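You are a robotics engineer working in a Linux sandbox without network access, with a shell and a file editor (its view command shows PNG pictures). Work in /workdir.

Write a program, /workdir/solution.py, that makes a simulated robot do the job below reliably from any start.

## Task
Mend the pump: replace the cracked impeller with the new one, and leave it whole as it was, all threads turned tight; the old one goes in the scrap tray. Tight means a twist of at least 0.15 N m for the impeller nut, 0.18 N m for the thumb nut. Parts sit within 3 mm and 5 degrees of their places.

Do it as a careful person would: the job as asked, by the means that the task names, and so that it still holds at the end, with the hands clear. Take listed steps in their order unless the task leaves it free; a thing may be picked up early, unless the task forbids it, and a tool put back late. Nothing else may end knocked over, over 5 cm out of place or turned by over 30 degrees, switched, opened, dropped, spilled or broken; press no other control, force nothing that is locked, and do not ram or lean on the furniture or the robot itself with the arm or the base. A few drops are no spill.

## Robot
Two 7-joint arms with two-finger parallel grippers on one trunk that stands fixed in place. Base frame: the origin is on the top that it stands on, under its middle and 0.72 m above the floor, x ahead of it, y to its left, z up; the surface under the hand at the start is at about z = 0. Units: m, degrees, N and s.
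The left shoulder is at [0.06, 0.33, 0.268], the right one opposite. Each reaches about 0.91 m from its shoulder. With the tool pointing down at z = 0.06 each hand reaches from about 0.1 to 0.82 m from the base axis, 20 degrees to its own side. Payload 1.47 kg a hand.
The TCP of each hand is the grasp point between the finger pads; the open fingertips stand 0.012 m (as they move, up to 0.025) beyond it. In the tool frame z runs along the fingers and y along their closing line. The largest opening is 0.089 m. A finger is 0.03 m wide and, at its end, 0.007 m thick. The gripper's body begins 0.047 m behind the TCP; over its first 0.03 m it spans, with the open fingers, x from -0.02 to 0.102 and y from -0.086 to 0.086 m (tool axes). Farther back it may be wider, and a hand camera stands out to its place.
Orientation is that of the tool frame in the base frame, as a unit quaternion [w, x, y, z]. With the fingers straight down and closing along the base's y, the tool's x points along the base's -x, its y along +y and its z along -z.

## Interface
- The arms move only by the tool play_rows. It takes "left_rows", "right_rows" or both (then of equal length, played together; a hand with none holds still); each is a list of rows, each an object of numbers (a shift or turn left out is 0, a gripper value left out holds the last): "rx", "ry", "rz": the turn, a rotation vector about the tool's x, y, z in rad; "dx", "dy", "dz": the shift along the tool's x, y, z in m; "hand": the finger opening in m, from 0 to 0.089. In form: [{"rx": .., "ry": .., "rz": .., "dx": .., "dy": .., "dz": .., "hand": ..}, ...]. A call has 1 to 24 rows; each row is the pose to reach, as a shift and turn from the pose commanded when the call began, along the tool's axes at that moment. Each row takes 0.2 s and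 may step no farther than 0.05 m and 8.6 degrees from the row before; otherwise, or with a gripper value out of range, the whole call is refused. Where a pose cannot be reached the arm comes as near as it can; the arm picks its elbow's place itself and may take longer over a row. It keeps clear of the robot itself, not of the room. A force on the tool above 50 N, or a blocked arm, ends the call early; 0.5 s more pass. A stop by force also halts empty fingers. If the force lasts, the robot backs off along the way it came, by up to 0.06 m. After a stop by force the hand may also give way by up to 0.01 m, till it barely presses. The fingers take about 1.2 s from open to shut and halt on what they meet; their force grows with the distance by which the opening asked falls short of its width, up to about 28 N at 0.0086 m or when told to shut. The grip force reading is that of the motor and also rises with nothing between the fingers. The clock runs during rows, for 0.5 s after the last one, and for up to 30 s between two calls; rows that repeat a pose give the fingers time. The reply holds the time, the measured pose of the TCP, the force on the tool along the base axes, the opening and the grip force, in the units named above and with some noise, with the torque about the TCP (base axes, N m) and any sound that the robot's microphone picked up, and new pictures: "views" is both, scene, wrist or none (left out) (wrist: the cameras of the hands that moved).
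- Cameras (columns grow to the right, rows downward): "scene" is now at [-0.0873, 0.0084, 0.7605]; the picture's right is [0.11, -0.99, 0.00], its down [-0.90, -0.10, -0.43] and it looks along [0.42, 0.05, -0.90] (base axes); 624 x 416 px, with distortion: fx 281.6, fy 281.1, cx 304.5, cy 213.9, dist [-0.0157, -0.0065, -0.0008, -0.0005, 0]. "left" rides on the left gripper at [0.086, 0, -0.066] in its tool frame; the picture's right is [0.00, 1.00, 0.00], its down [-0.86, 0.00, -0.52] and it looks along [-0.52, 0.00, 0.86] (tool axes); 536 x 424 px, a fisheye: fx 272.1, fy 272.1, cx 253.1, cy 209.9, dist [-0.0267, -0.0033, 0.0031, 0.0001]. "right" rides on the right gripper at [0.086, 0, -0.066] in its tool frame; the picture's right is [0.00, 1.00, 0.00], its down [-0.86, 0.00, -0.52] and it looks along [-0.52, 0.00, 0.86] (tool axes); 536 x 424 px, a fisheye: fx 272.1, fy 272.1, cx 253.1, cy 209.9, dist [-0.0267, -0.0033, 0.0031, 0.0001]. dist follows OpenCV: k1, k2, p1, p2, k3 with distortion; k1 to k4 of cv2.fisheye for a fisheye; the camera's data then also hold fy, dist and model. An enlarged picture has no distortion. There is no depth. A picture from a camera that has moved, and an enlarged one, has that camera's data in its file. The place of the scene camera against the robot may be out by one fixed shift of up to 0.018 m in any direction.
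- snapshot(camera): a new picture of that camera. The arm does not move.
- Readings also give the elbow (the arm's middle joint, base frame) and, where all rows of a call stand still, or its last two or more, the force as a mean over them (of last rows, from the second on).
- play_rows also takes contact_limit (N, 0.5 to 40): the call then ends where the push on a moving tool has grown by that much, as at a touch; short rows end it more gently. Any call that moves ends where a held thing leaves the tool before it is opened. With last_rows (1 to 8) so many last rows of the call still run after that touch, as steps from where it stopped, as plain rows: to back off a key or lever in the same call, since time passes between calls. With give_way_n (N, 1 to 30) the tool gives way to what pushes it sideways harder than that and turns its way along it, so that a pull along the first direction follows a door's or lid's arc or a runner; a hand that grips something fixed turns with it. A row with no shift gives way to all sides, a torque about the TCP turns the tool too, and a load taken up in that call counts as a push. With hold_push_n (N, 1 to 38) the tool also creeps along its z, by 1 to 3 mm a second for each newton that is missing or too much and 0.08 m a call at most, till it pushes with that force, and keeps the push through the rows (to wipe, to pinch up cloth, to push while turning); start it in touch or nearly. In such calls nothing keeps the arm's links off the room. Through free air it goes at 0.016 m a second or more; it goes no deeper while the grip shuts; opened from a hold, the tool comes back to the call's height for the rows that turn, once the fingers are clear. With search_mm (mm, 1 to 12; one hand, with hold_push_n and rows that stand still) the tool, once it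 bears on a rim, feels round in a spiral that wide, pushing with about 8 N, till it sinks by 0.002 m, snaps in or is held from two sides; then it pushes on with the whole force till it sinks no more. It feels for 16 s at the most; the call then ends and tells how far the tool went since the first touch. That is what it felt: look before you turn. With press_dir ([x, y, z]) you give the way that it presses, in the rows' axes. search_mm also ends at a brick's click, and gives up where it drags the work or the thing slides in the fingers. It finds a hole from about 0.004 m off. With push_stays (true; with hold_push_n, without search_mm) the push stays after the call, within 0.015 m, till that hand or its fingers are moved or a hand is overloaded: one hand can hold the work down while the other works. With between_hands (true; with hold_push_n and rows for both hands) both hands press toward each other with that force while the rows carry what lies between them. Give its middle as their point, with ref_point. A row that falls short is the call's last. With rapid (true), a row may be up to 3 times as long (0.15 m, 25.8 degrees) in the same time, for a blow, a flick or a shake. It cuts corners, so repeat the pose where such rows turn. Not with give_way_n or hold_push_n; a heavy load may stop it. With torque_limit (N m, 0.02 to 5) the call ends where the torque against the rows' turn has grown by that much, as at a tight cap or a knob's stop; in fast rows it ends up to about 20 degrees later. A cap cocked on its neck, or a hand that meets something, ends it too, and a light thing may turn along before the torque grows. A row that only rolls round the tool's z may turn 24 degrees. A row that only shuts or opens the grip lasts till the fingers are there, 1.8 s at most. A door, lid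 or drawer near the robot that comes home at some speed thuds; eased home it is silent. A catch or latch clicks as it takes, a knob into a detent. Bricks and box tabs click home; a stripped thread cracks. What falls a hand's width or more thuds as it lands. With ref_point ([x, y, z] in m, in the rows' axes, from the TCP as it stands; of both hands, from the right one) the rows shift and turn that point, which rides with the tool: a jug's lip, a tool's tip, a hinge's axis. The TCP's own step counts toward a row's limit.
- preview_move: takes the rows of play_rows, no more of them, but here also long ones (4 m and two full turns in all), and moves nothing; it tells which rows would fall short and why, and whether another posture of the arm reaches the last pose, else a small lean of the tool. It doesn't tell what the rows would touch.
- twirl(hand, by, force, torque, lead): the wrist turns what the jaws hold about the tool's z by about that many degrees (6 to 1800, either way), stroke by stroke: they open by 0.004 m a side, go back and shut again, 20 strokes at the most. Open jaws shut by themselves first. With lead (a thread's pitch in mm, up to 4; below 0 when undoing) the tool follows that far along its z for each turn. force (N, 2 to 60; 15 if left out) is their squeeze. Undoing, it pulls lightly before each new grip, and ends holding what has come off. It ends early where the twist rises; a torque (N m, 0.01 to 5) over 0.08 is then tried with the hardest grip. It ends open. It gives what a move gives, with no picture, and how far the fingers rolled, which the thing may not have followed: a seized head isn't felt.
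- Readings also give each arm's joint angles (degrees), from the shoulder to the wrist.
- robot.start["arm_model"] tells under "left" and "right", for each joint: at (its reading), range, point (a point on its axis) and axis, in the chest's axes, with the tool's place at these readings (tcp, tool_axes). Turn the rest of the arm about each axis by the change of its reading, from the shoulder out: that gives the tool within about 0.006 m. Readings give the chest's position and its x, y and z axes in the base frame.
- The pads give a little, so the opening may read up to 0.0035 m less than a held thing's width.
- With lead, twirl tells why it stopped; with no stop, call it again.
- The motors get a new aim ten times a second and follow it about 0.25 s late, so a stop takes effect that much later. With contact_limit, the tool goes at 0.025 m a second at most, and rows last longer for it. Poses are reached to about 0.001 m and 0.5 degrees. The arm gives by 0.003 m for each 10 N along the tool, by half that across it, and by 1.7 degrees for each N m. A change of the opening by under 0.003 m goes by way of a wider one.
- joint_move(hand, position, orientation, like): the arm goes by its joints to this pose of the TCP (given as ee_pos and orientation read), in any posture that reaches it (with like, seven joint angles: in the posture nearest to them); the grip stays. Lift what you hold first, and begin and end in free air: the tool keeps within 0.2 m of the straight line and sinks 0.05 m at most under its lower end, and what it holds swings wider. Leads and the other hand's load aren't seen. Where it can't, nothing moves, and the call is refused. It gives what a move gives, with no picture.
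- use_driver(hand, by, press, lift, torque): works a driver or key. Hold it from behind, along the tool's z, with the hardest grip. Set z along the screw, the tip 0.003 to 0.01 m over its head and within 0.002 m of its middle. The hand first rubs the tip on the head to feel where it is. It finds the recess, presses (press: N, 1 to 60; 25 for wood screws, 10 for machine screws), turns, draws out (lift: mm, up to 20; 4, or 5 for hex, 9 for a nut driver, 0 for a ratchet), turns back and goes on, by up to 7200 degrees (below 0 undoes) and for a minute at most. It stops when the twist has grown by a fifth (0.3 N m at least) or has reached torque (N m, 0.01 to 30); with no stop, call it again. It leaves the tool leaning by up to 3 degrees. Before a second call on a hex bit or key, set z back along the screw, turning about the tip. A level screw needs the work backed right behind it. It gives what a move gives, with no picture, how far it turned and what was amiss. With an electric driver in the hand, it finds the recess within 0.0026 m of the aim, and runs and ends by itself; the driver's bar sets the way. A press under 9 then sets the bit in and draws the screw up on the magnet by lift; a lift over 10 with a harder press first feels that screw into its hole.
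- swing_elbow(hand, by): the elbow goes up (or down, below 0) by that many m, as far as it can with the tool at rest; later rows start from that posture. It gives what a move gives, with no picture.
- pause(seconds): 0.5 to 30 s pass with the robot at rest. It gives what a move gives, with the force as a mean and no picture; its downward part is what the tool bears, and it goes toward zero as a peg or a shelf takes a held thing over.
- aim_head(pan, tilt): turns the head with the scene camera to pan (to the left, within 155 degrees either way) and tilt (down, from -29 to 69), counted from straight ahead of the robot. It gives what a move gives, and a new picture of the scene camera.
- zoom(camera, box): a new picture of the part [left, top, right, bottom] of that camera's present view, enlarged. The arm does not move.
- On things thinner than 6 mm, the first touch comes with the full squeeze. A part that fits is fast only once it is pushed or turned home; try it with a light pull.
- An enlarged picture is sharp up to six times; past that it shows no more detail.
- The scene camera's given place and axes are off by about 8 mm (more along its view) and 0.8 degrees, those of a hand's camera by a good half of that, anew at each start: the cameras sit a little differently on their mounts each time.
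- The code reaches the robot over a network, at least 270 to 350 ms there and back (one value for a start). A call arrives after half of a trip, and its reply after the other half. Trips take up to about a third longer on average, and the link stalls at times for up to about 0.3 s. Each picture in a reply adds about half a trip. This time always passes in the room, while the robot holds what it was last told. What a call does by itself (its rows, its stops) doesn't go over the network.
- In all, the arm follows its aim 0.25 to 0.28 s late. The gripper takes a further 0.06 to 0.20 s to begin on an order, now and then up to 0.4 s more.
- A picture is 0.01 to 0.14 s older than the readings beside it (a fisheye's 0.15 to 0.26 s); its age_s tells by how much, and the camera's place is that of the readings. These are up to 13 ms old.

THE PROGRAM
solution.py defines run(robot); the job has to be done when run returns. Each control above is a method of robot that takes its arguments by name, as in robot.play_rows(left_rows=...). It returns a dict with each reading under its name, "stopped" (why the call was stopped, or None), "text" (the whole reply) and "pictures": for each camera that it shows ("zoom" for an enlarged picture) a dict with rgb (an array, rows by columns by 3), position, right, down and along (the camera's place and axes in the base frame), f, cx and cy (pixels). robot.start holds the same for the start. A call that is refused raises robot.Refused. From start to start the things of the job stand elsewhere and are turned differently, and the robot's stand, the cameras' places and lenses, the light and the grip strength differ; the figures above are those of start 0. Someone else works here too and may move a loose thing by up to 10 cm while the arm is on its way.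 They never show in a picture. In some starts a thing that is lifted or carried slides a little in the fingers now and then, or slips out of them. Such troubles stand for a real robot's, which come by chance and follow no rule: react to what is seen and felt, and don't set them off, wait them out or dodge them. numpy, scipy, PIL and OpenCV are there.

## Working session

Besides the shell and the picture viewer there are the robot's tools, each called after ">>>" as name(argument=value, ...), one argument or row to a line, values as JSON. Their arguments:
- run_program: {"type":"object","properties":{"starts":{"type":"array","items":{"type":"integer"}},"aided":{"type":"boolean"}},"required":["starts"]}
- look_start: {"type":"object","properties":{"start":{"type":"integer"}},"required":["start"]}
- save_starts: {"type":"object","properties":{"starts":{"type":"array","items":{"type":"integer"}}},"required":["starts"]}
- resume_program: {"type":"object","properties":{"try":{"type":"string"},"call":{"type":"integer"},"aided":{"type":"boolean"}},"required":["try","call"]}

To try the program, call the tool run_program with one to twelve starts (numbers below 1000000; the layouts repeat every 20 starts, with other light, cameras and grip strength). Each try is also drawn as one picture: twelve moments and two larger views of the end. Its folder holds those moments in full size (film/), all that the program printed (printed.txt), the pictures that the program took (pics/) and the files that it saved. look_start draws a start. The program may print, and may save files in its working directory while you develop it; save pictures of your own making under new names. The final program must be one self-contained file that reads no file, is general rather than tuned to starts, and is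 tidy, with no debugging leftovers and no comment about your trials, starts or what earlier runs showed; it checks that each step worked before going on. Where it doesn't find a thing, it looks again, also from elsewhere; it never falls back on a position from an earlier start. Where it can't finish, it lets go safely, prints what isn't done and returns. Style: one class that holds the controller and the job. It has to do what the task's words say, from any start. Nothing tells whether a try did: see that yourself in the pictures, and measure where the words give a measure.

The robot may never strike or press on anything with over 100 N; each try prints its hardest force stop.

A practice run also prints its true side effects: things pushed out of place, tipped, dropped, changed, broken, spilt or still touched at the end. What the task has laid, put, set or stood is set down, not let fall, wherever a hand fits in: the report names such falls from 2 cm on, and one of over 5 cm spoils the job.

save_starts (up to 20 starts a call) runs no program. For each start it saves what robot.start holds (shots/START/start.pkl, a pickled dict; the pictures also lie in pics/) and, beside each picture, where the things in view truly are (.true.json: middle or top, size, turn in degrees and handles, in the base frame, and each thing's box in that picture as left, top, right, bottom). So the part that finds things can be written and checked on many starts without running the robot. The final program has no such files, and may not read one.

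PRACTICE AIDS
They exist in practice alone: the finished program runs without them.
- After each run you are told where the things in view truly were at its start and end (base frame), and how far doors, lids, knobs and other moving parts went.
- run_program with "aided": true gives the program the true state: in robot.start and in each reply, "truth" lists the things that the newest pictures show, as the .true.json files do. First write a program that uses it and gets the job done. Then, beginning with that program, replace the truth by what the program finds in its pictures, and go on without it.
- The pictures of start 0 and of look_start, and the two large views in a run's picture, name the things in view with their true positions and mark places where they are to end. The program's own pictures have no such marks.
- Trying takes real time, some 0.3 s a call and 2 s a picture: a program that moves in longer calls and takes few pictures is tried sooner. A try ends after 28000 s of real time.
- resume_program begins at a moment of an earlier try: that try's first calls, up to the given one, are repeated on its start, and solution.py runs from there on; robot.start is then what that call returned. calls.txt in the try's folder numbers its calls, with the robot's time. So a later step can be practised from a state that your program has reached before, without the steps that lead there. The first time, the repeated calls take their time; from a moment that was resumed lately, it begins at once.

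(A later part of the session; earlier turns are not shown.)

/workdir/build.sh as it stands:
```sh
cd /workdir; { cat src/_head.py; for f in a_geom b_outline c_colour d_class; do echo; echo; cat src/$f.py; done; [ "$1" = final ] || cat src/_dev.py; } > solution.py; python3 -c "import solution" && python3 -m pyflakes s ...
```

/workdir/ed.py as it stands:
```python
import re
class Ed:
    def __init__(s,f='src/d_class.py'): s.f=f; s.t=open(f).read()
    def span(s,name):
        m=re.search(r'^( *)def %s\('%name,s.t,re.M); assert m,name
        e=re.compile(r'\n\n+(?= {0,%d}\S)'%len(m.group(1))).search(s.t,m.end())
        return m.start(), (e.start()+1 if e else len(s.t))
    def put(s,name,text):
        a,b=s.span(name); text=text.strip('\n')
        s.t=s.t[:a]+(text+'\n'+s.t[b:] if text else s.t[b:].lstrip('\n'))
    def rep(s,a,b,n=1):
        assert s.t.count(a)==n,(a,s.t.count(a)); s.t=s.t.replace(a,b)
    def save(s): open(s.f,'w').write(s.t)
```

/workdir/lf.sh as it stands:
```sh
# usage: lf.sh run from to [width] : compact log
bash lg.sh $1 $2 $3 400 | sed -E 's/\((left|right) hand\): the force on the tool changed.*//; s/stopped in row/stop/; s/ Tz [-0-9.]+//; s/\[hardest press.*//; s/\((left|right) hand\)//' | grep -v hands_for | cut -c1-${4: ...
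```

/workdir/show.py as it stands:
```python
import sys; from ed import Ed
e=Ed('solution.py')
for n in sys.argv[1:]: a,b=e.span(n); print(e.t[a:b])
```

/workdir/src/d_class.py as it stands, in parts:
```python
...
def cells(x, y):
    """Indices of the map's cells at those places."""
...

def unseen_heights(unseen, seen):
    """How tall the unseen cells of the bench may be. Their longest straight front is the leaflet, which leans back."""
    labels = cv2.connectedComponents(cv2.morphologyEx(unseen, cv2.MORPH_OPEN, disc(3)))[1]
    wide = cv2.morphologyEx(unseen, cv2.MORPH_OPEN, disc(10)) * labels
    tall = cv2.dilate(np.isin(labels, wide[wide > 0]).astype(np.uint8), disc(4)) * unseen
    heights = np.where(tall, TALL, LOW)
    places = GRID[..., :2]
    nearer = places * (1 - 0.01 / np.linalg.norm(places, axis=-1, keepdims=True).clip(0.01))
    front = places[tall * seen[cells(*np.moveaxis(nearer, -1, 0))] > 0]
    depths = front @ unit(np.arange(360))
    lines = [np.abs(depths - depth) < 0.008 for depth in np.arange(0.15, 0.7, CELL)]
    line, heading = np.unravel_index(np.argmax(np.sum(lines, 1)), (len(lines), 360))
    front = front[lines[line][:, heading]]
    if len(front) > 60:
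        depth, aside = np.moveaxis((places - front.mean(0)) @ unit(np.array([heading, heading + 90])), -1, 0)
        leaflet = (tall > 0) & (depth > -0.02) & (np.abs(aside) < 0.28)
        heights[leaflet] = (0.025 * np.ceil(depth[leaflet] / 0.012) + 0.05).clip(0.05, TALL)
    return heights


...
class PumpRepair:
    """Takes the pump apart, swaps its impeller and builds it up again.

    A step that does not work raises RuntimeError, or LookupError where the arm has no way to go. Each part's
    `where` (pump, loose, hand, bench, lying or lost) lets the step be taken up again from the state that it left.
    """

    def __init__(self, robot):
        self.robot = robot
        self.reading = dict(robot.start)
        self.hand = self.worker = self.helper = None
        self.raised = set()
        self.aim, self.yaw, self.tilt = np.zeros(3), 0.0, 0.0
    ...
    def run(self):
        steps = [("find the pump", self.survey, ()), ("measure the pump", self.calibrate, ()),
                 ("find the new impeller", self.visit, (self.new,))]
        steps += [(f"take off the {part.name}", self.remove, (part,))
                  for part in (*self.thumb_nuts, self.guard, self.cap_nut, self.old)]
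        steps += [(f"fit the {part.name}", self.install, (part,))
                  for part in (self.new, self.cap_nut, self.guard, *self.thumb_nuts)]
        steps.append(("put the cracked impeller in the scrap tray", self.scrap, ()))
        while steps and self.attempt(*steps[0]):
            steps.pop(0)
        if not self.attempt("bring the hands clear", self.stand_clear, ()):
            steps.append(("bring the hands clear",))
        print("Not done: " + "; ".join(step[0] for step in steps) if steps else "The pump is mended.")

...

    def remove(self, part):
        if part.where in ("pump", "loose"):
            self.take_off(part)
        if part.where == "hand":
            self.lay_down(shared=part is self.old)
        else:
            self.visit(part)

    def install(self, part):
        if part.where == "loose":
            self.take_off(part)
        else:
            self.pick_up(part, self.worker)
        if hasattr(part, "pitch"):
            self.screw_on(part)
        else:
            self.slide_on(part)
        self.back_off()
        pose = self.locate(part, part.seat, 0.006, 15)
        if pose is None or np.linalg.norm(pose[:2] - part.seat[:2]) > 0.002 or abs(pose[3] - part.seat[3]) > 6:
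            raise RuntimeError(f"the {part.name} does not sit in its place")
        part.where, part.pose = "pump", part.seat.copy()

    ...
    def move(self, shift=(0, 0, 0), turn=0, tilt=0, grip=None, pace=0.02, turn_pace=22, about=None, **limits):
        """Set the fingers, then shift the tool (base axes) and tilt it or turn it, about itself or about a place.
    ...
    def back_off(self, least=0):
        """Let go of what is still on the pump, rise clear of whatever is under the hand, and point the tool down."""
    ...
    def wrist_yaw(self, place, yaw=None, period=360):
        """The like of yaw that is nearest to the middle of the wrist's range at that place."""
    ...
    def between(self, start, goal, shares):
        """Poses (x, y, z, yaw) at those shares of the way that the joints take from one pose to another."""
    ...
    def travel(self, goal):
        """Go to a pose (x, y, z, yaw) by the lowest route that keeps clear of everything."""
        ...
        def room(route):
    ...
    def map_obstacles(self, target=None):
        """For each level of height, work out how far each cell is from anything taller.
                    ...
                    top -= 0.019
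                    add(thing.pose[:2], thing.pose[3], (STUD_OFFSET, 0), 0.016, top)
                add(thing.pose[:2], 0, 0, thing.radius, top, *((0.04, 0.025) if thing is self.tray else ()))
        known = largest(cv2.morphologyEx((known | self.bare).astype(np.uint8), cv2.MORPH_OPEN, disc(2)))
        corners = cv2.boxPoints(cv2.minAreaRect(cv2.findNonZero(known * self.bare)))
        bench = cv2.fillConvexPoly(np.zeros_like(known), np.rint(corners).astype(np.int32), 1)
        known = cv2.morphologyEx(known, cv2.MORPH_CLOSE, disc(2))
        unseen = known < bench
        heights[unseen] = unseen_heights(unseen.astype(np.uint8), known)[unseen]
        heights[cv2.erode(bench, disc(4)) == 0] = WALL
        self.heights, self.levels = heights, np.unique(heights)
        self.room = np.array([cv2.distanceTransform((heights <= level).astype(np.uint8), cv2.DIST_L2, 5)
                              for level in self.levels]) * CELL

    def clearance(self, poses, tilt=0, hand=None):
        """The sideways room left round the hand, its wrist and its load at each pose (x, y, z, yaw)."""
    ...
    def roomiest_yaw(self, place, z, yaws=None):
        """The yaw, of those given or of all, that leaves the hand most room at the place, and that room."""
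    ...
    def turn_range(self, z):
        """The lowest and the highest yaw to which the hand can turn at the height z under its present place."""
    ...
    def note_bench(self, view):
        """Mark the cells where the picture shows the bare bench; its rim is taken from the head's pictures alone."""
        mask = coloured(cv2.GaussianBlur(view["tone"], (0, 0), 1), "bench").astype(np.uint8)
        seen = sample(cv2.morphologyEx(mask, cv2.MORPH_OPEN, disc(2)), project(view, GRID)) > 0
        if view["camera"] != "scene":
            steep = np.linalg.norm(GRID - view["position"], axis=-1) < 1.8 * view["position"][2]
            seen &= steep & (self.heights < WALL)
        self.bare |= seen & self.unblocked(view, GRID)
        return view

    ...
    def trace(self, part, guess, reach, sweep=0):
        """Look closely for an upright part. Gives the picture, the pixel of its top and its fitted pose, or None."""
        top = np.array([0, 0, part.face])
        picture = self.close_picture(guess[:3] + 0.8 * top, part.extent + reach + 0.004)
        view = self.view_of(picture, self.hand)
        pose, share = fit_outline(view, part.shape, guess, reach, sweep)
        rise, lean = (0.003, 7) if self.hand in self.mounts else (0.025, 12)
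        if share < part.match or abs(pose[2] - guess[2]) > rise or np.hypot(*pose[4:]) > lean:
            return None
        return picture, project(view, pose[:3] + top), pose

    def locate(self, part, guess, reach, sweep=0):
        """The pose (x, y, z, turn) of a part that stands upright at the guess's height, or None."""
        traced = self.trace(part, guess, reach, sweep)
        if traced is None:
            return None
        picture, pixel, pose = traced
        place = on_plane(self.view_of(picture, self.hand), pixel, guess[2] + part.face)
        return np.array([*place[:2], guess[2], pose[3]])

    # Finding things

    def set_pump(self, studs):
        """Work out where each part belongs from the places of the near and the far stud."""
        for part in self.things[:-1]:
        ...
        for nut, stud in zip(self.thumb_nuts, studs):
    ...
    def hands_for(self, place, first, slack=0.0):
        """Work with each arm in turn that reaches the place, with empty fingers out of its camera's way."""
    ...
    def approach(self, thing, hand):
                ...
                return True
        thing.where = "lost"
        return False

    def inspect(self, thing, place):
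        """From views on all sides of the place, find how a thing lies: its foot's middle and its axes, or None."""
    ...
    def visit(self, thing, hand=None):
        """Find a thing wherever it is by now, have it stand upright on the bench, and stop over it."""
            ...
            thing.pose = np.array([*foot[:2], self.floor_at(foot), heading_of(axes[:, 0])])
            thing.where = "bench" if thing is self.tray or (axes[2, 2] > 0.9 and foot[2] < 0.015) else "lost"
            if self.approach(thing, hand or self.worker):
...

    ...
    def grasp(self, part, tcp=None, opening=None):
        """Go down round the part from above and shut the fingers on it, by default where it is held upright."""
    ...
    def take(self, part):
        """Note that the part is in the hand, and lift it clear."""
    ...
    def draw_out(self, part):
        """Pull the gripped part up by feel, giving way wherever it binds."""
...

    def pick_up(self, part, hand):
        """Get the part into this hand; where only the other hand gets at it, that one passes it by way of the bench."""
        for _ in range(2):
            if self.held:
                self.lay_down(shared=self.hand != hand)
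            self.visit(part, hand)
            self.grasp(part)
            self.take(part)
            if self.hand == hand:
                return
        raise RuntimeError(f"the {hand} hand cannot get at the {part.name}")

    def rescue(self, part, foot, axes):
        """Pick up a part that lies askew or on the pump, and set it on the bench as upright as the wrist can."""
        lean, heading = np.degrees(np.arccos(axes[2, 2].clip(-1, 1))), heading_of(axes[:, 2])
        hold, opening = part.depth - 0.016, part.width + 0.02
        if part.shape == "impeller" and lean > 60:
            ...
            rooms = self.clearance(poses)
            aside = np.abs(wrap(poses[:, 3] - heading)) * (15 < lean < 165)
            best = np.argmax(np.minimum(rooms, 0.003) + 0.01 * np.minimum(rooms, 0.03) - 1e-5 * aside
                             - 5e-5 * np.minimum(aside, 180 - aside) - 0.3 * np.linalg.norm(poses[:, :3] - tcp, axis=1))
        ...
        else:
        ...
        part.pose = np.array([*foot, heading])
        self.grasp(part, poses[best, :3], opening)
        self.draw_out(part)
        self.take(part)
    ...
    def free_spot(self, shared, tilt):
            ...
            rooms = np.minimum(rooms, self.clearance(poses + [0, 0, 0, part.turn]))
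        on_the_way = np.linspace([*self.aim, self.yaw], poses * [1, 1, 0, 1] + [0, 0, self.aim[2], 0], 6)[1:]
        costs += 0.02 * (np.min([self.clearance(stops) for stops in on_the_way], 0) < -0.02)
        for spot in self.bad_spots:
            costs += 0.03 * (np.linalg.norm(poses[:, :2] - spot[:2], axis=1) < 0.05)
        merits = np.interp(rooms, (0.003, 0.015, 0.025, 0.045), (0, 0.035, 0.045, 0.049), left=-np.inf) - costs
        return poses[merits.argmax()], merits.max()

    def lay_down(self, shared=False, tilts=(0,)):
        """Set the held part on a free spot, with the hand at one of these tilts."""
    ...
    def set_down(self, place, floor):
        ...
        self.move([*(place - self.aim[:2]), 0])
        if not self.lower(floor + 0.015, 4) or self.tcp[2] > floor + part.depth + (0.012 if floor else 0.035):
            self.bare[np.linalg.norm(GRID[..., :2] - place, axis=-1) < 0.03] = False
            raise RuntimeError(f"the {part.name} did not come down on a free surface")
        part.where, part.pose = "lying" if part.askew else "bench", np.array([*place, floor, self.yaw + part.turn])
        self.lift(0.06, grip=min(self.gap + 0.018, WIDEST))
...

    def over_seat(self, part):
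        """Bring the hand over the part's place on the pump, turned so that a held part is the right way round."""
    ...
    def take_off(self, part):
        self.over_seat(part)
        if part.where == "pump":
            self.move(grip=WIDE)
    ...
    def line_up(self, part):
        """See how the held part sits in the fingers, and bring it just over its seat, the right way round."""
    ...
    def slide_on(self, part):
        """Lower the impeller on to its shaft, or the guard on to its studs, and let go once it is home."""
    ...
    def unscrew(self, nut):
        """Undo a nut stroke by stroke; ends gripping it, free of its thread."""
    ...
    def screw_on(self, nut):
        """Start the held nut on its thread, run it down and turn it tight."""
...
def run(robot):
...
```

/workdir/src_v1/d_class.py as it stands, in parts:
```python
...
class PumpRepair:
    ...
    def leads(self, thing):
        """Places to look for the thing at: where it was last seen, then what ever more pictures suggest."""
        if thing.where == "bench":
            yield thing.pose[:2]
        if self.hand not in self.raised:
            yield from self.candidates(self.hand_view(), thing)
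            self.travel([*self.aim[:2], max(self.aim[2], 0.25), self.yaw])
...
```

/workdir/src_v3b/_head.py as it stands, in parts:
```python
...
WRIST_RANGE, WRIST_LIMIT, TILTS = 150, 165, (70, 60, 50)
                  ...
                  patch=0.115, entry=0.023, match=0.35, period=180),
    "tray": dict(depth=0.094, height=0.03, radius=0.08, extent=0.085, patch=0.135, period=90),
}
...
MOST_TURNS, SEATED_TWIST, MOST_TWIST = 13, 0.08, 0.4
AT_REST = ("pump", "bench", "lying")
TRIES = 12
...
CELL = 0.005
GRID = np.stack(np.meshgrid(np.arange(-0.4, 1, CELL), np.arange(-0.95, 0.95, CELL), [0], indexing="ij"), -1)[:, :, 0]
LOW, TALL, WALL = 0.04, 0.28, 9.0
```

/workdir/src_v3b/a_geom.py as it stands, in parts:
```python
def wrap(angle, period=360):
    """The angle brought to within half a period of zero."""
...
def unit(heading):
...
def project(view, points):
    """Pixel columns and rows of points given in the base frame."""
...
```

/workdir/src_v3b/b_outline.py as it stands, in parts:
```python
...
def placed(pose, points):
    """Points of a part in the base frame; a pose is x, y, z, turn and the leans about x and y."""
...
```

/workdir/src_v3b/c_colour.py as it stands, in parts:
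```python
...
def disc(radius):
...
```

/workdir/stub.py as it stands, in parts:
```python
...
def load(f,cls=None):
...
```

View /workdir/pics/m.png

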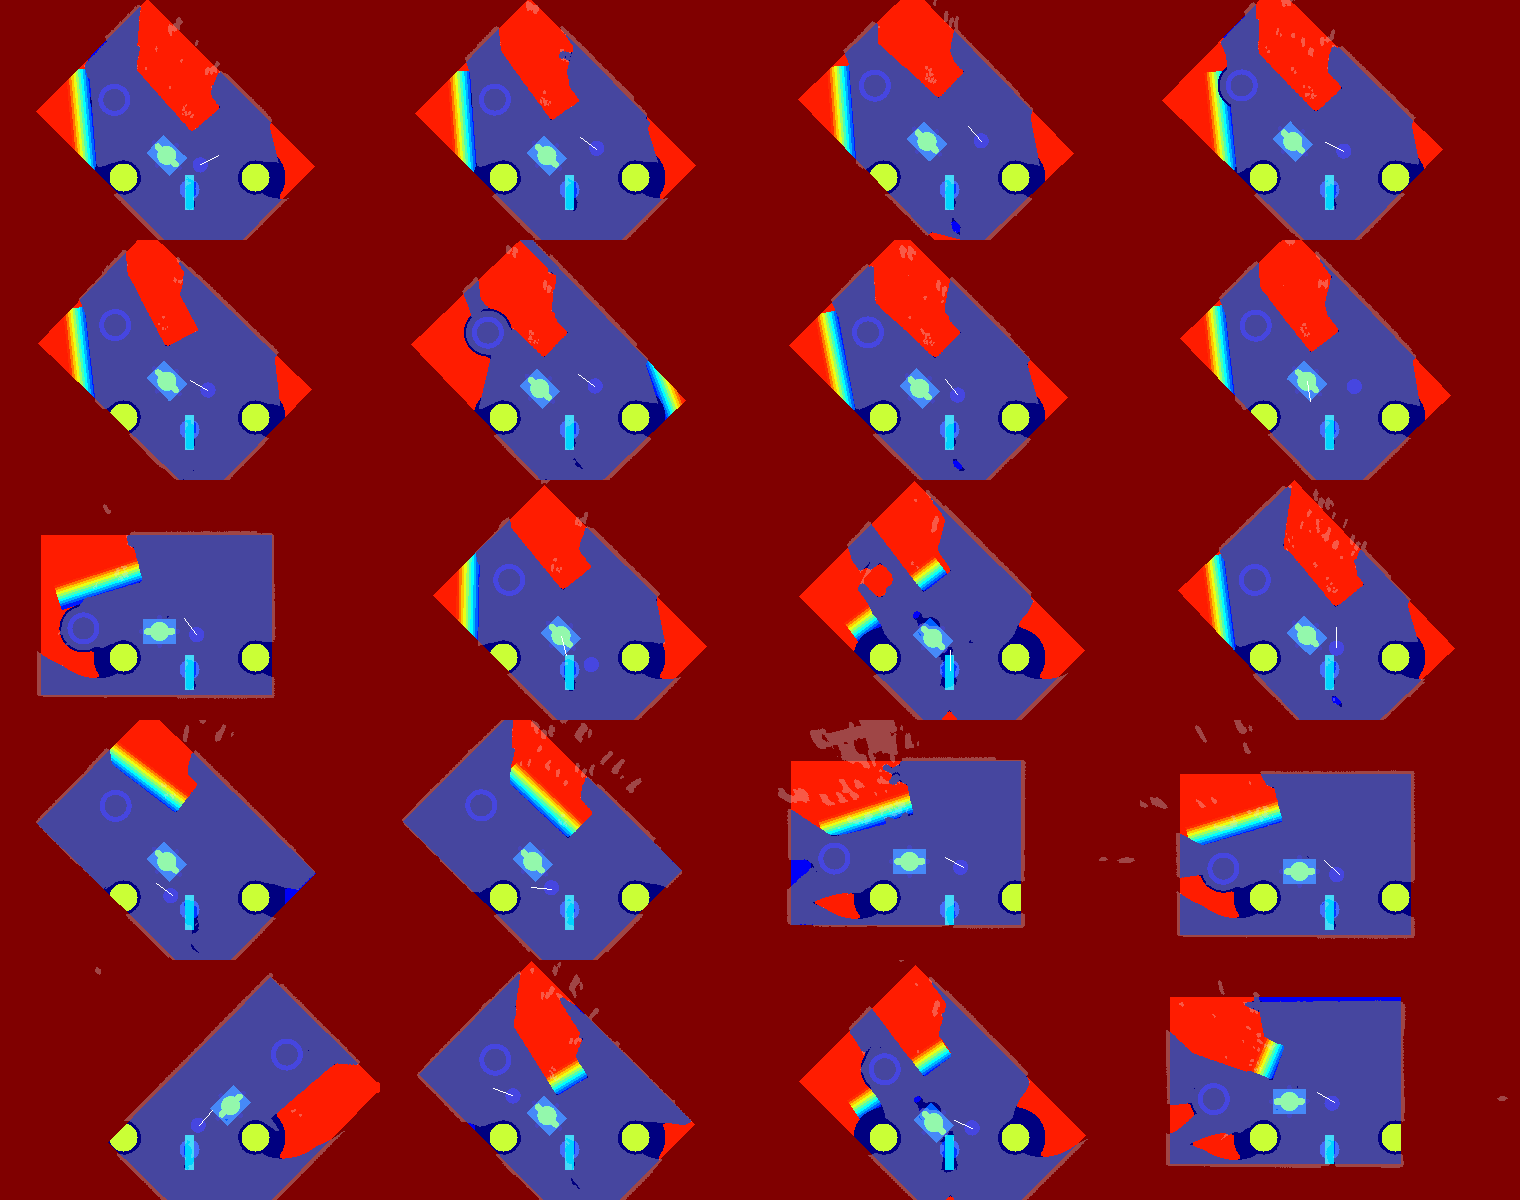

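```bash
cd /workdir && cat > /tmp/p4.py <<'EOF'
from ed import Ed
e=Ed()
e.put('unseen_heights','''
def unseen_heights(unseen, seen, pump):
    """How tall the unseen cells of the bench may be. A long straight front beside the pump is the leaning leaflet."""
    labels = cv2.connectedComponents(cv2.morphologyEx(unseen, cv2.MORPH_OPEN, disc(3)))[1]
    wide = cv2.morphologyEx(unseen, cv2.MORPH_OPEN, disc(10)) * labels
    tall = cv2.dilate(np.isin(labels, wide[wide > 0]).astype(np.uint8), disc(4)) * unseen
    heights = np.where(tall, TALL, LOW)
    places, across = GRID[..., :2], unit(pump[3] + 90)
    nearer = places - 0.01 * np.sign((places - pump[:2]) @ across)[..., None] * across
    front = places[tall * seen[cells(*np.moveaxis(nearer, -1, 0))] > 0]
    headings = pump[3] + np.r_[60:121, 240:301]
    depths = (front - pump[:2]) @ unit(headings)
    lines = np.abs(depths.T - np.arange(0.04, 0.5, CELL)[:, None, None]) < 0.008
    line = np.unravel_index(lines.sum(-1).argmax(), lines.shape[:2])
    if lines[line].sum() > 90:
        local = (places - front[lines[line]].mean(0)) @ unit(headings[line[1]] + np.array([0, 90]))
        leaflet = (tall > 0) & (local[..., 0] > -0.02) & (np.abs(local[..., 1]) < 0.3)
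        heights[leaflet] = (0.025 * np.ceil(local[leaflet, 0] / 0.012) + 0.055).clip(0.055, TALL)
    return heights
''')
e.rep('unseen.astype(np.uint8), known)[unseen]','unseen.astype(np.uint8), known, self.guard.seat)[unseen]')
e.save()
EOF
PYTHONPATH=. python3 /tmp/p4.py && bash build.sh && time python3 t13.py $(for s in 0 1 2 4 5 7 8 11 13 14 17 18; do echo 016_start$s:40; done) $(for s in 6 9 10 13 15 16 17 19; do echo 015_start$s:40; done) >/dev/null
```

```text
1456 solution.py
real	0m2.951s
user	0m2.900s
sys	0m0.230s
```

View /workdir/pics/m.png

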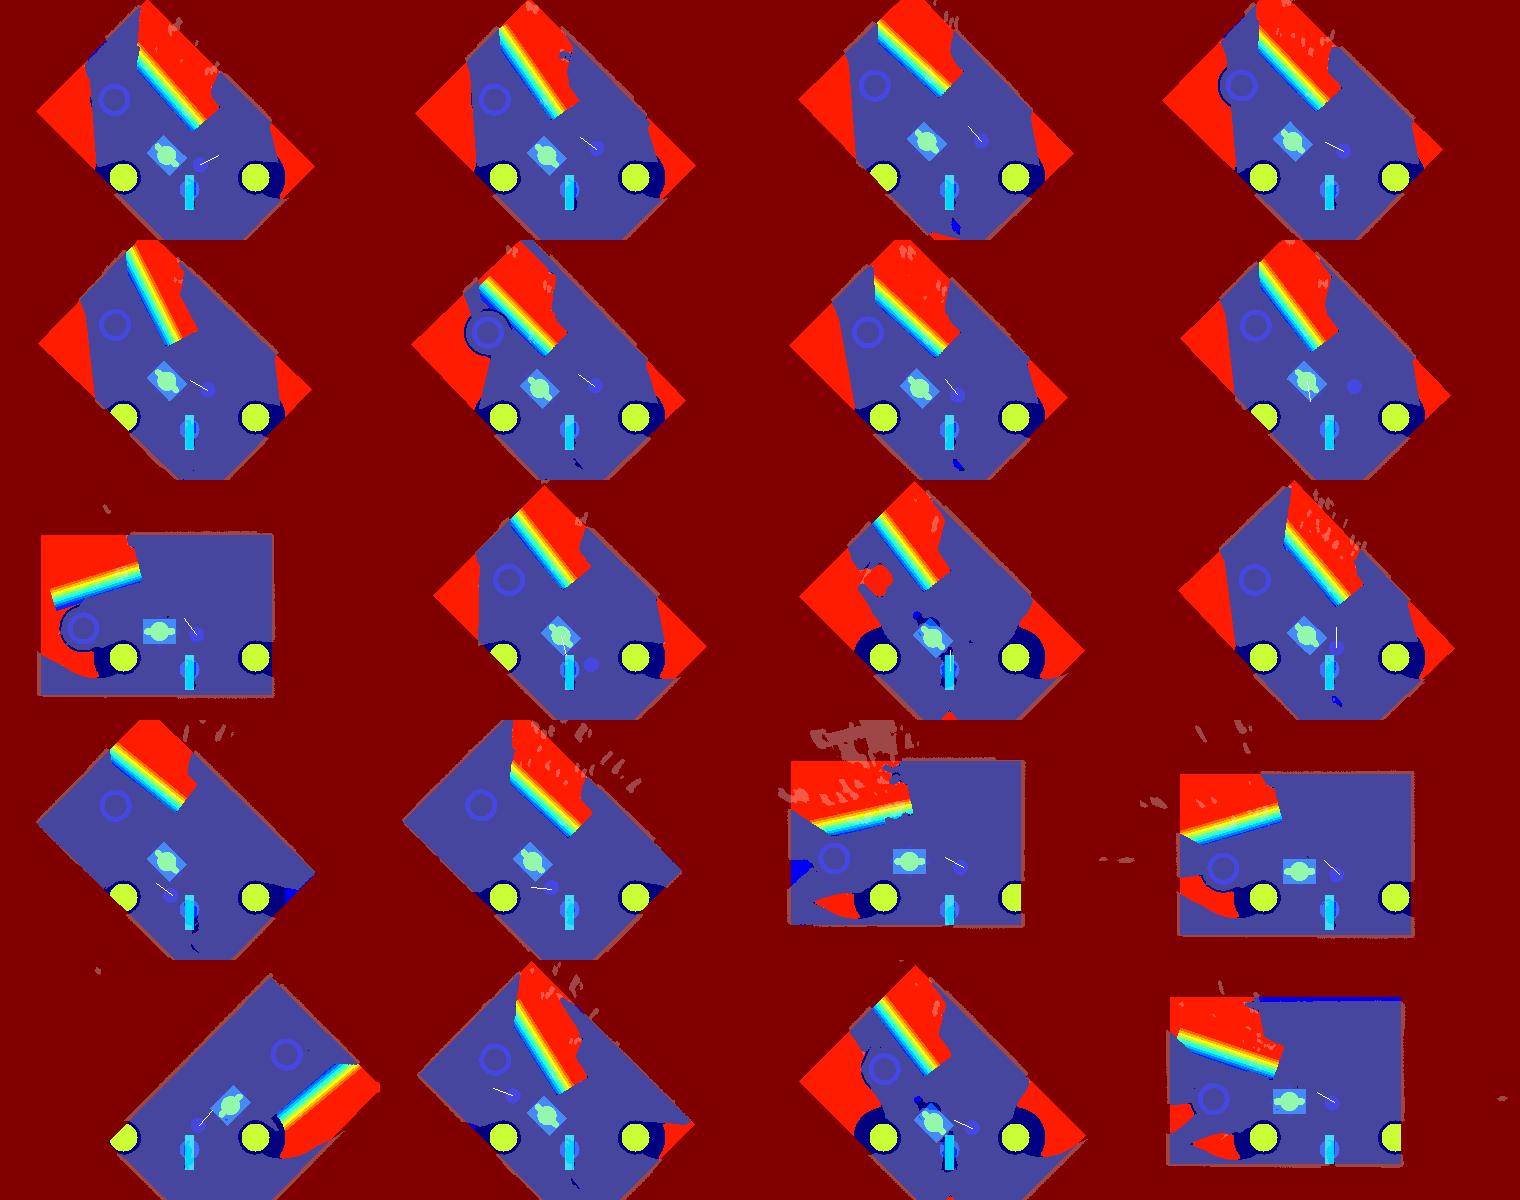

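```bash
cd /workdir && cat > /tmp/p5.py <<'EOF'
from ed import Ed
e=Ed('src/_head.py')
e.rep('AT_REST = ("pump", "bench", "lying")','AT_REST = ("pump", "bench", "unsure")'); e.save()
e=Ed()
e.rep('bench, lying or lost','bench, unsure or lost')
e.rep('"lying" if part.askew','"unsure" if part.askew')
e.rep('''        steps += [(f"take off the {part.name}", self.remove, (part,))
                  for part in (*self.thumb_nuts, self.guard, self.cap_nut, self.old)]
''','''        steps += [(f"take off the {part.name}", self.remove, (part,))
                  for part in (*self.thumb_nuts, self.guard, self.cap_nut)]
        steps += [("see how the shaft is turned", self.sight_shaft, ()),
                  ("put the cracked impeller in the scrap tray", self.scrap, ())]
''')
e.rep('''        steps.append(("put the cracked impeller in the scrap tray", self.scrap, ()))
''','')
e.put('remove','''
    def remove(self, part):
        if part.where == "pump":
            self.over_seat(part, self.worker)
            self.seen_in_place(part, 0.004, 10)
        if part.where in ("pump", "loose"):
            self.take_off(part, self.worker)
        if part.where == "hand":
            self.lay_down()
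        else:
            self.visit(part)

    def sight_shaft(self):
        """The shaft's six flats leave the blades two ways to point; the new ones are to point as the old ones do."""
        self.over_seat(self.old, self.worker)
        turn = self.seen_in_place(self.old, 0.004, 60)[3] - self.old.seat[3]
        self.new.seat[3] = self.old.pose[3] = self.old.seat[3] + 60 * np.rint(turn / 60)
''')
e.put('install','''
    def install(self, part):
        self.pick_up(part, self.worker)
        if hasattr(part, "pitch"):
            self.screw_on(part)
        else:
            self.slide_on(part)
        self.back_off()
        self.seen_in_place(part, 0.002, 4.5)
        part.where, part.pose = "pump", part.seat.copy()
''')
e.rep('''            seen &= steep & (self.heights < WALL)''','''            seen &= steep & ((self.heights < 0.06) | (self.heights == TALL))''')
e.rep('''"""Mark the cells where the picture shows the bare bench; its rim is taken from the head's pictures alone."""''',
      '''"""Mark the cells where the picture shows the bare bench; rim and leaflet stay as the head has seen them."""''')
e.rep('''        return picture, project(view, pose[:3] + top), pose
''','''        pose[:2] = placed(pose, np.array([0, 0, part.height / 2]))[:2]
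        return picture, project(view, pose[:3] + top), pose
''')
e.rep('''    # Finding things
''','''    def seen_in_place(self, part, shift, turn):
        """The part's pose, if the hand's camera shows it within that shift and turn of its place on the pump."""
        pose = self.locate(part, part.seat, 0.006, max(turn, 15))
        if (pose is None or np.linalg.norm(pose[:2] - part.seat[:2]) > shift
                or abs(wrap(pose[3] - part.seat[3], part.period)) > turn):
            raise RuntimeError(f"the {part.name} is not seen in its place on the pump")
        return pose

    # Finding things
''')
e.rep('''        thing.where = "lost"
        return False
''','''        if thing.where == "bench":
            thing.where = "unsure"
        return False
''')
e.rep('''foot[2] < 0.015) else "lost"''','''foot[2] < 0.015) else "unsure"''')
e.put('pick_up','''
    def pick_up(self, part, hand):
        """Get the part into this hand; where only the other hand gets at it, that one passes it by way of the bench."""
        for _ in range(2):
            if self.held:
                self.lay_down(shared=self.hand != hand)
            if part.where in ("pump", "loose"):
                self.take_off(part, hand)
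            else:
                self.visit(part, hand)
                self.grasp(part)
                self.take(part)
            if self.hand == hand:
                return
        raise RuntimeError(f"the {hand} hand cannot get at the {part.name}")
''')
e.put('over_seat','''
    def over_seat(self, part, hand):
        """Bring a hand, this one if it can, over the part's place on the pump, with a held part the right way round."""
        next(self.hands_for(part.seat, hand), None)
        self.map_obstacles()
        z = 0.18 + part.depth if self.held else 0.22
        if hasattr(part, "pitch"):
            yaws = part.stroke[1:] if self.held else None
        elif self.held:
            yaws = part.seat[3] - part.turn + np.arange(0, 360, part.period)
            if part is not self.guard:
                yaws = yaws[np.abs(wrap(yaws - self.guard.seat[3], 180)) < 62]
        else:
            yaws = self.guard.seat[3] + np.array([0, 180])
        self.travel([*part.seat[:2], z, self.roomiest_yaw(part.seat, z, yaws)[0]])
''')
e.put('take_off','''
    def take_off(self, part, hand):
        self.over_seat(part, hand)
        if hasattr(part, "pitch"):
            self.unscrew(part)
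        else:
            self.grasp(part)
            part.where = "loose"
            self.draw_out(part)
        self.take(part)
''')
e.rep('''        self.over_seat(part)
        traced''','''        self.over_seat(part, self.hand)
        traced''')
e.rep('''(0.012 if floor else 0.035)''','''(0.035 if part.askew else 0.01)''')
e.rep('''        on_the_way = ''','''        if shared:
            partner = self.helper if self.hand == self.worker else self.worker
            rooms = np.minimum(rooms, self.clearance(poses, hand=partner) - 0.008)
        on_the_way = ''')
e.rep('''            aside = np.abs(wrap(poses[:, 3] - heading)) * (15 < lean < 165)
''','''            for spot in self.bad_spots:
                rooms -= 0.006 * (np.abs(poses - spot) < [0.006, 0.006, 0.01, 8]).all(1)
            aside = np.abs(wrap(poses[:, 3] - heading)) * (15 < lean < 165)
''')
e.rep('''        self.grasp(part, poses[best, :3], opening)
''','''        self.bad_spots.append(poses[best])
        self.grasp(part, poses[best, :3], opening)
        self.bad_spots.pop()
''')
e.save()
EOF
PYTHONPATH=. python3 /tmp/p5.py && bash build.sh && python3 show.py travel rescue hands_for scrap
```

```text
1474 solution.py
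    def travel(self, goal):
        """Go to a pose (x, y, z, yaw) by the lowest route that keeps clear of everything."""
        self.use(self.hand)
        self.map_obstacles()
        start, goal = np.array([*self.aim, self.yaw]), np.array(goal, float)
        routes = [[start, goal]]
        for height in np.arange(min(start[2], goal[2]) + 0.01, 0.48, 0.02):
            for shares in ((0.35, 0.65), (0, 0.65), (0.35, 1), (0, 1)):
                for yaw in (None, start[3], goal[3]):
                    stops = self.between(start, goal, shares)
                    stops[:, 2] = np.maximum(stops[:, 2], height)
                    stops[:, 3] = stops[:, 3] if yaw is None else yaw
                    if all(abs(stop[3] - self.wrist_yaw(stop)) <= WRIST_LIMIT + 1 for stop in stops):
                        routes.append([start, *stops, goal])

        def room(route):
            legs = [self.between(a, b, np.linspace(0, 1, 20)) for a, b in zip(route, route[1:])]
            return self.clearance(np.concatenate(legs)).min()

        rooms = np.minimum([room(route) for route in routes], 0.02)
        if rooms.max() < min(0, *self.clearance(start)) - 0.003:
            raise LookupError("no clear way there is known")
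        for stop in routes[np.argmax(rooms > rooms.max() - 0.004)][1:]:
            if np.abs(stop - [*self.aim, self.yaw]).max() > 1e-4:
                self.swing_to(stop)

    def rescue(self, part, foot, axes):
        """Pick up a part that lies askew or on the pump, and set it on the bench as upright as the wrist can."""
        lean, heading = np.degrees(np.arccos(axes[2, 2].clip(-1, 1))), heading_of(axes[:, 2])
        hold, opening = part.depth - 0.016, part.width + 0.02
        if part.shape == "impeller" and lean > 60:
            hold, opening = 0.0095, WIDEST
        elif part is self.guard:
            hold += 0.011 * np.sin(np.radians(lean))
        tcp = foot + hold * axes[:, 2] + [0, 0, 0.016 if opening < WIDEST else 0.005]
        tcp[2] = max(tcp[2], 0.028)
        for _ in self.hands_for(tcp, self.worker):
            yaws = self.wrist_yaw(tcp) + np.arange(-WRIST_LIMIT, WRIST_LIMIT + 1, 3)
            poses = np.array([[*(tcp[:2] + shift * unit(yaw)), tcp[2], yaw]
                              for yaw in yaws for shift in (0, 0.007, -0.007)])
            self.map_obstacles(part)
            rooms = self.clearance(poses)
            for spot in self.bad_spots:
                rooms -= 0.006 * (np.abs(poses - spot) < [0.006, 0.006, 0.01, 8]).all(1)
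            aside = np.abs(wrap(poses[:, 3] - heading)) * (15 < lean < 165)
            best = np.argmax(np.minimum(rooms, 0.003) + 0.01 * np.minimum(rooms, 0.03) - 1e-5 * aside
                             - 5e-5 * np.minimum(aside, 180 - aside) - 0.3 * np.linalg.norm(poses[:, :3] - tcp, axis=1))
            if rooms[best] > -0.015 and self.travel_over(poses[best] + [0, 0, 0.03 + part.extent, 0]):
                break
        else:
            raise RuntimeError(f"the {part.name} lies where no hand fits in")
        part.pose = np.array([*foot, heading])
        self.bad_spots.append(poses[best])
        self.grasp(part, poses[best, :3], opening)
        self.bad_spots.pop()
        self.draw_out(part)
        self.take(part)
        righting = lean > 30 and aside[best] < 30 and self.hand == self.worker
        self.lay_down(self.hand != self.worker, np.minimum(lean, TILTS) if righting else [0])

    def hands_for(self, place, first, slack=0.0):
        """Work with each arm in turn that reaches the place, with empty fingers out of its camera's way."""
        for hand in [self.hand] if self.held else sorted(BASES, key=lambda other: other != first):
            if REACH[0] - slack < np.linalg.norm(place[:2] - BASES[hand]) < REACH[1]:
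                self.use(hand)
                if not self.held and self.gap < WIDE - 0.005:
                    self.move(grip=WIDE)
                yield hand

    def scrap(self):
        if self.held:
            self.lay_down()
        self.visit(self.tray)
        self.pick_up(self.old, self.hand)
        self.visit(self.tray)
        self.set_down(self.tray.pose[:2], TRAY_FLOOR)
        self.lift(0.05)
        pose = self.tray_pose()
        if pose is None or np.linalg.norm(pose[:2] - self.old.pose[:2]) > 0.03:
            raise RuntimeError("the cracked impeller is not seen in the tray")
```

```bash
cd /workdir && python3 - <<'EOF'
from ed import Ed
e=Ed()
e.rep('min(0, *self.clearance(start)) - 0.003','min(0, *self.clearance([start, goal])) - 0.003')
e.save()
EOF
bash build.sh; cat > sim.py <<'EOF'
# planning-only dry run of the whole job on saved maps, with made-up drops; args: p_slip seeds [pattern]
from stub import *
import glob,io,contextlib,collections,traceback,multiprocessing as mp
np.set_printoptions(precision=3,suppress=True)
class Sim(S.PumpRepair):
    p=0
    def truth(s,part): return s.T.setdefault(part.name,[part.pose.copy(),0,0])
    def swing_to(s,pose):
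        a=s.aim.copy(); h=s.held; s.moves+=1
        assert abs(pose[3]-s.wrist_yaw(pose))<176,('wrist',pose)
        assert .2<np.linalg.norm(pose[:2]-s.base)<.71,('reach',pose)
        super().swing_to(pose)
        if h: s.zmax=max(s.zmax,pose[2])
        if h and s.rng.random()<s.p:
            s.drop(h,a[:2]+s.rng.random()*(pose[:2]-a[:2])); h.where,h.pose='lost',np.array([*s.aim[:2],0,0]); raise RuntimeError('slip')
    def drop(s,h,at):
        nut=hasattr(h,'pitch'); h.where='lost'; s.map_obstacles(h)
        for i in range(500):
            q=at+s.rng.normal(size=2)*((.04 if nut else .015)+i*.001); c=S.cells(*q); z=s.heights[c]
            if z in (0,S.PUMP_TOP) and s.room[(np.searchsorted(s.levels,z),*c)]>h.radius and np.linalg.norm(q)>.07: break
        lean=s.rng.choice([0,90,90,180] if h.shape=='thumb nut' else [0,90]) if nut else 0
        s.T[h.name]=[np.array([*q,z,s.rng.uniform(-180,180)]),lean,s.rng.uniform(-180,180)]; print('DROP',h.name,s.T[h.name])
    def trace(s,part,guess,reach,sweep=0):
        if part.where in('hand','pump','loose'): return 0,0,np.array(guess,float)
        t,lean,_=s.truth(part)
        if lean==0 and np.abs(t[:2]-guess[:2]).max()<reach and abs(t[2]-guess[2])<.005: return 0,0,np.array([*t[:3],guess[3]+S.wrap(t[3]-guess[3],part.period)])
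    def locate(s,*a):
        t=s.trace(*a); return t and t[2].copy()
    def tray_pose(s): return s.truth(s.tray)[0].copy()
    def hand_view(s): s.looks+=1; return None
    def candidates(s,v,t): return []
    def find(s,part):
        t,lean,head=s.truth(part); s.looks=0; mid=t[:3]+[0,0,part.height/2 if lean!=90 else part.radius]; s.inspect(part,mid)
        if s.looks<2: raise RuntimeError('not found (%d looks)'%s.looks)
        A=R.from_euler('ZYZ',[head,lean,t[3]-head],degrees=True).as_matrix(); return mid-A[:,2]*part.height/2,A
    def grasp(s,part,tcp=None,opening=None):
        s.robot.floor=-1; s.robot.w=part.width; super().grasp(part,tcp,opening); s.map_obstacles(part); c=s.clearance([*s.aim,s.yaw])[0]
        if c<-.006 and part.where not in('pump','loose'): raise RuntimeError('touch %.3f'%c)
        t=s.truth(part); s.rel=t[2]-s.yaw
    def set_down(s,place,floor):
        h=s.held; t=s.truth(h); s.robot.floor=floor+h.depth; lean=90*np.rint((t[1]-s.tilt)/90)
        s.T[h.name]=[np.array([*place,floor,s.yaw+h.turn]),lean,s.yaw+(0 if s.tilt else s.rel)]; print('set',h.name,s.hand,place,s.tilt); super().set_down(place,floor)
    def unscrew(s,nut):
        nut.stroke=s.turn_range(nut.seat[2]+nut.depth); s.strokes.append(int(np.ptp(nut.stroke))); s.move(turn=nut.stroke[1]-s.yaw); s.grasp(nut)
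    def screw_on(s,nut): s.line_up(nut); nut.where='loose'
    slide_on=screw_on
def one(a):
    d,seed,p=a; st=sorted(glob.glob(d+'/state*')); P=load(st[min(3,len(st)-1)],Sim)
    if P.tray.pose is None or P.new.pose is None: return None
    P.T={}; P.p=p; P.rng=np.random.default_rng(seed); P.moves=P.zmax=0; P.strokes=[]; P.survey=P.calibrate=lambda:None; P.new.where='bench'
    for t in P.things: P.truth(t)
    o=io.StringIO()
    with contextlib.redirect_stdout(o):
        try: P.run()
        except Exception: print(traceback.format_exc())
    return d,seed,o.getvalue().strip().split('\n'),P.moves,P.zmax,P.strokes
if __name__=='__main__':
    cv2.setNumThreads(1); p=float(sys.argv[1]); n=sys.argv[2]; D=sorted(sum([glob.glob('runs/'+x) for x in sys.argv[3:]],[]))
    seeds=[int(n[1:])] if n[0]=='=' else None
    jobs=[(d,k,p) for i,d in enumerate(D) for k in (seeds or range(100*i,100*i+int(n)))]; ok=tot=drops=0
    for r in mp.Pool().imap(one,jobs):
        if not r: continue
        d,seed,L,m,z,st=r; good=L[-1]=='The pump is mended.'; ok+=good; tot+=1; drops+=sum(l.startswith('DROP') for l in L)
        tr=collections.Counter(l.split("': ")[1] for l in L if l.startswith('Trouble') and not l.endswith('slip'))
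        if seeds: print('\n'.join(L))
        if not good or tr or not p: print(d[5:],seed,'OK' if good else 'FAIL '+L[-1][:45],m,'z%.2f'%z,st if not p else [l for l in L if l.startswith('DROP')][-1:],dict(tr))
    print(ok,'of',tot,'drops',drops)
EOF
nproc; time OMP_NUM_THREADS=1 python3 sim.py 0 1 '015_*' '016_*'
```

```text
1474 solution.py
2
015_start0 0 OK 53 z0.27 [300, 300, 300] {}
015_start10 100 OK 54 z0.27 [300, 300, 300] {}
015_start13 200 FAIL Not done: put the cracked impeller in the scr 393 z0.26 [300, 300, 300] {'the scrap tray does not stand where a hand can get at it': 12}
015_start14 300 OK 61 z0.27 [210, 300, 300] {'no clear way there is known': 1}
015_start15 400 OK 67 z0.27 [300, 300, 300] {}
015_start16 500 OK 57 z0.32 [300, 300, 300] {}
015_start17 600 FAIL Not done: put the cracked impeller in the scr 387 z0.24 [100, 300, 300] {'the scrap tray does not stand where a hand can get at it': 12}
015_start18 700 OK 51 z0.27 [300, 300, 300] {}
015_start19 800 OK 52 z0.27 [300, 300, 300] {}
015_start4 900 OK 51 z0.27 [300, 300, 300] {}
015_start6 1000 OK 54 z0.27 [300, 300, 300] {}
015_start9 1100 OK 45 z0.27 [300, 300, 300] {}
016_start0 1200 OK 51 z0.30 [300, 300, 300] {}
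016_start1 1300 OK 52 z0.27 [300, 300, 300] {}
016_start11 1400 OK 54 z0.32 [300, 300, 300] {}
016_start13 1500 FAIL Not done: put the cracked impeller in the scr 393 z0.26 [300, 300, 300] {'the scrap tray does not stand where a hand can get at it': 12}
016_start14 1600 OK 57 z0.27 [210, 300, 300] {'no clear way there is known': 1}
016_start18 1800 OK 53 z0.27 [300, 300, 300] {}
016_start2 1900 OK 49 z0.27 [300, 300, 300] {}
016_start4 2000 FAIL Not done: put the cracked impeller in the scr 392 z0.26 [300, 300, 300] {'the scrap tray does not stand where a hand can get at it': 12}
016_start5 2100 OK 50 z0.27 [300, 300, 300] {}
016_start7 2200 FAIL Not done: put the cracked impeller in the scr 391 z0.24 [300, 300, 300] {'the scrap tray does not stand where a hand can get at it': 12}
016_start8 2300 OK 48 z0.27 [300, 300, 300] {}
18 of 23 drops 0
real	8m1.592s
user	14m3.633s
sys	0m34.910s
```

```bash
cd /workdir && python3 - <<'EOF'
from ed import Ed
e=Ed()
e.rep('''        for height in np.arange(min(start[2], goal[2]) + 0.01, 0.48, 0.02):
            for shares in ((0.35, 0.65), (0, 0.65), (0.35, 1), (0, 1)):
                for yaw in (None, start[3], goal[3]):
                    stops = self.between(start, goal, shares)
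                    stops[:, 2] = np.maximum(stops[:, 2], height)
                    stops[:, 3] = stops[:, 3] if yaw is None else yaw
                    if all(abs(stop[3] - self.wrist_yaw(stop)) <= WRIST_LIMIT + 1 for stop in stops):
                        routes.append([start, *stops, goal])
''','''        for height, shares, yaw in itertools.product(np.arange(min(start[2], goal[2]) + 0.01, 0.48, 0.02),
                                                     ((0.35, 0.65), (0, 0.65), (0.35, 1), (0, 1), (0, 0.5, 1)),
                                                     (None, start[3], goal[3])):
            stops = self.between(start, goal, shares)
            # A middle stop leads round the mast.
            stops[1:-1, 0] += 0.09
            stops[:, 2] = np.maximum(stops[:, 2], height)
            stops[:, 3] = stops[:, 3] if yaw is None else yaw
            if all(abs(stop[3] - self.wrist_yaw(stop)) <= WRIST_LIMIT + 1 for stop in stops):
                routes.append([start, *stops, goal])
''')
e.save()
e=Ed('src/_head.py'); e.rep('"tray": dict(depth=0.094','"tray": dict(depth=0.11'); e.save()
e=Ed('sim.py'); e.rep('''    def truth(s''','''    def map_obstacles(s,target=None):
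        key=(target and target.name,int(s.bare.sum()),tuple((t.where in S.AT_REST and t.pose.tobytes()) for t in s.things)); C=s.__dict__.setdefault('C',{})
        if key not in C:
            if len(C)>5: C.clear()
            super().map_obstacles(target); C[key]=s.heights,s.levels,s.room
        s.heights,s.levels,s.room=C[key]
    def truth(s'''); e.rep("cv2.setNumThreads(1);","cv2.setNumThreads(1); S.TRIES=6;"); e.save()
EOF
bash build.sh; cat > t14.py <<'EOF'
from stub import *
import glob
for d in sorted(glob.glob('runs/015_*')+glob.glob('runs/016_*')):
    P=load(sorted(glob.glob(d+'/state*'))[1],S.PumpRepair); P.hand=P.worker; P.map_obstacles(); line=P.wrist_yaw(P.guard.seat,P.guard.seat[3],180); o=[]
    for shift,z,turn in ((0, 0.32, 0), (0, 0.22, 90), (0.03, 0.21, 45), (-0.03, 0.21, -45), (0, 0.22, -90)):
        o.append(P.roomiest_yaw(P.guard.seat[:2]+shift*S.unit(line),z,line+turn+np.array([0,15,30])*np.sign(turn))[1])
    print(d,(np.array(o)*1000).astype(int))
EOF
python3 t14.py; time OMP_NUM_THREADS=1 python3 sim.py 0 1 '015_start1[347]' '016_start[47]'; bash lf.sh 016_start17 5 14 150
```

```text
1476 solution.py
runs/015_start0 [126 111  98  96 111]
runs/015_start10 [189  57  44 100  57]
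runs/015_start13 [153 131 111 142 131]
runs/015_start14 [84 83 95 61 83]
runs/015_start15 [161  95  52  61  76]
runs/015_start16 [114 100  94  85  91]
runs/015_start17 [ 92  80 114  64  80]
runs/015_start18 [133 118  63 104 118]
runs/015_start19 [195  49  31  39  47]
runs/015_start4 [221  89  49 109 116]
runs/015_start6 [179 150 102 152 169]
runs/015_start9 [213  82  39 103 108]
runs/016_start0 [126 111  98  96 111]
runs/016_start1 [124 110 103  95 110]
runs/016_start11 [183 146 101 124 127]
runs/016_start13 [153 131 115 142 131]
runs/016_start14 [85 84 96 62 84]
runs/016_start17 [ 92  80 115  64  80]
runs/016_start18 [133 118  63 103 118]
runs/016_start2 [176 141  91 148 164]
runs/016_start4 [221  84  49 109 116]
runs/016_start5 [179 143  89 129 138]
runs/016_start7 [165 105  49  69  82]
runs/016_start8 [185  87  39  94  87]
015_start13 0 OK 58 z0.27 [300, 300, 300] {}
015_start14 100 OK 65 z0.27 [210, 300, 300] {'no clear way there is known': 1}
015_start17 200 OK 49 z0.27 [100, 300, 300] {}
016_start4 300 OK 51 z0.27 [300, 300, 300] {}
016_start7 400 OK 56 z0.27 [300, 300, 300] {}
5 of 5 drops 0
[5] 14 head_views<survey<attempt pan: 0,tilt: 62 
Done: find the pump
STEP measure the pump call 5
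[6] 18 JM<use r [304. -38.7 419.6] yaw 50 F [-0.2,-0.2,-0.2] gap 88.6 q [50 -16 0 102 0 94 0] 
[7] 20 JM<travel r [156.5 83. 320.1] yaw 46 F [-0.1,0.4,0.8] gap 88.6 q [74 -10 2 113 0 77 30] 
 FIT 0 thumb nut at [95.1 29. 144.9] d [-17. -8.5 4.9] [45.4 1. -0.8] q 0.93
 FIT 1 thumb nut at [183.3 117.8 142.1] d [-18.5 -10.9 2.1] [45.4 1. -0.7] q 0.84
[10] 23 JM<travel r [158.5 93.9 209.6] yaw 90 F [0.3,-0.4,0.3] gap 88.6 q [75 -5 1 126 0 59 -14] 
 FIT 2 thumb nut at [97.2 34.8 145.1] d [4.8 8.3 5.1] [45.4 1.2 0.6] q 0.40
 FIT 3 thumb nut at [185.4 122.4 144.] d [2.4 4.9 4.] [45.4 1.5 0.3] q 0.93
Trouble in measure the pump: the thumb nuts are not seen clearly
[13] 27 JM<travel r [157.2 82.6 319.8] yaw 45 F [-0.5,0.3,-0.6] gap 88.6 q [71 -10 4 113 0 77 30] 
 FIT 4 thumb nut at [95.1 28.3 143.9] d [-17. -9.2 3.9] [45.4 0.7 -1.] q 0.94

real	0m20.890s
user	0m33.776s
sys	0m1.280s
```

```bash
cd /workdir && cat > /tmp/d1.py <<'EOF'
import sim,solution as S,numpy as np
T=sim.Sim.travel
def tr(s,g):
    try: T(s,g)
    except LookupError:
        st=np.array([*s.aim,s.yaw]); g=np.array(g); print('NOWAY',st,g,s.clearance([st,g]),s.wrist_yaw(st),s.wrist_yaw(g)); m=s.between(st,g,[.5])[0]+[.09,0,0,0]; m[2]=.24; a=st.copy(); a[2]=.24
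        print(m,s.clearance(s.between(a,m,np.linspace(0,1,10))),s.clearance(s.between(m,g,np.linspace(0,1,10)))); raise
sim.Sim.travel=tr
print('\n'.join(l for l in sim.one(('runs/015_start14',0,0))[2] if not l.startswith('Done')))
EOF
PYTHONPATH=. python3 /tmp/d1.py
```

```text
Traceback (most recent call last):
  File "/tmp/d1.py", line 1, in <module>
    import sim,solution as S,numpy as np
  File "/workdir/sim.py", line 2, in <module>
    from stub import *
  File "/workdir/stub.py", line 1, in <module>
    import pickle, numpy as np, cv2, time, sys
ModuleNotFoundError: No module named 'cv2'
```

```bash
cd /workdir && python3 - < /tmp/d1.py
```

```text
set near thumb nut right [ 0.22 -0.11] 0.0
set far thumb nut right [0.3  0.19] 0.0
set guard right [ 0.32 -0.05] 0.0
set impeller nut right [0.32 0.11] 0.0
set cracked impeller left [0.448 0.304] 0.0
NOWAY [  0.019  -0.12    0.064 240.965] [ 0.169  0.042  0.224 46.154] [0.036 0.089] 100.96539115362161 73.69131308126853
[  0.164  -0.024   0.24  143.56 ] [ 0.037  0.026  0.007 -0.001  0.011  0.02   0.001 -0.002  0.021  0.054] [0.054 0.071 0.079 0.071 0.067 0.067 0.072 0.081 0.087 0.089]
Trouble in 'fit the new impeller': no clear way there is known
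set new impeller right [ 0.32 -0.21] 0.0
The pump is mended.
```

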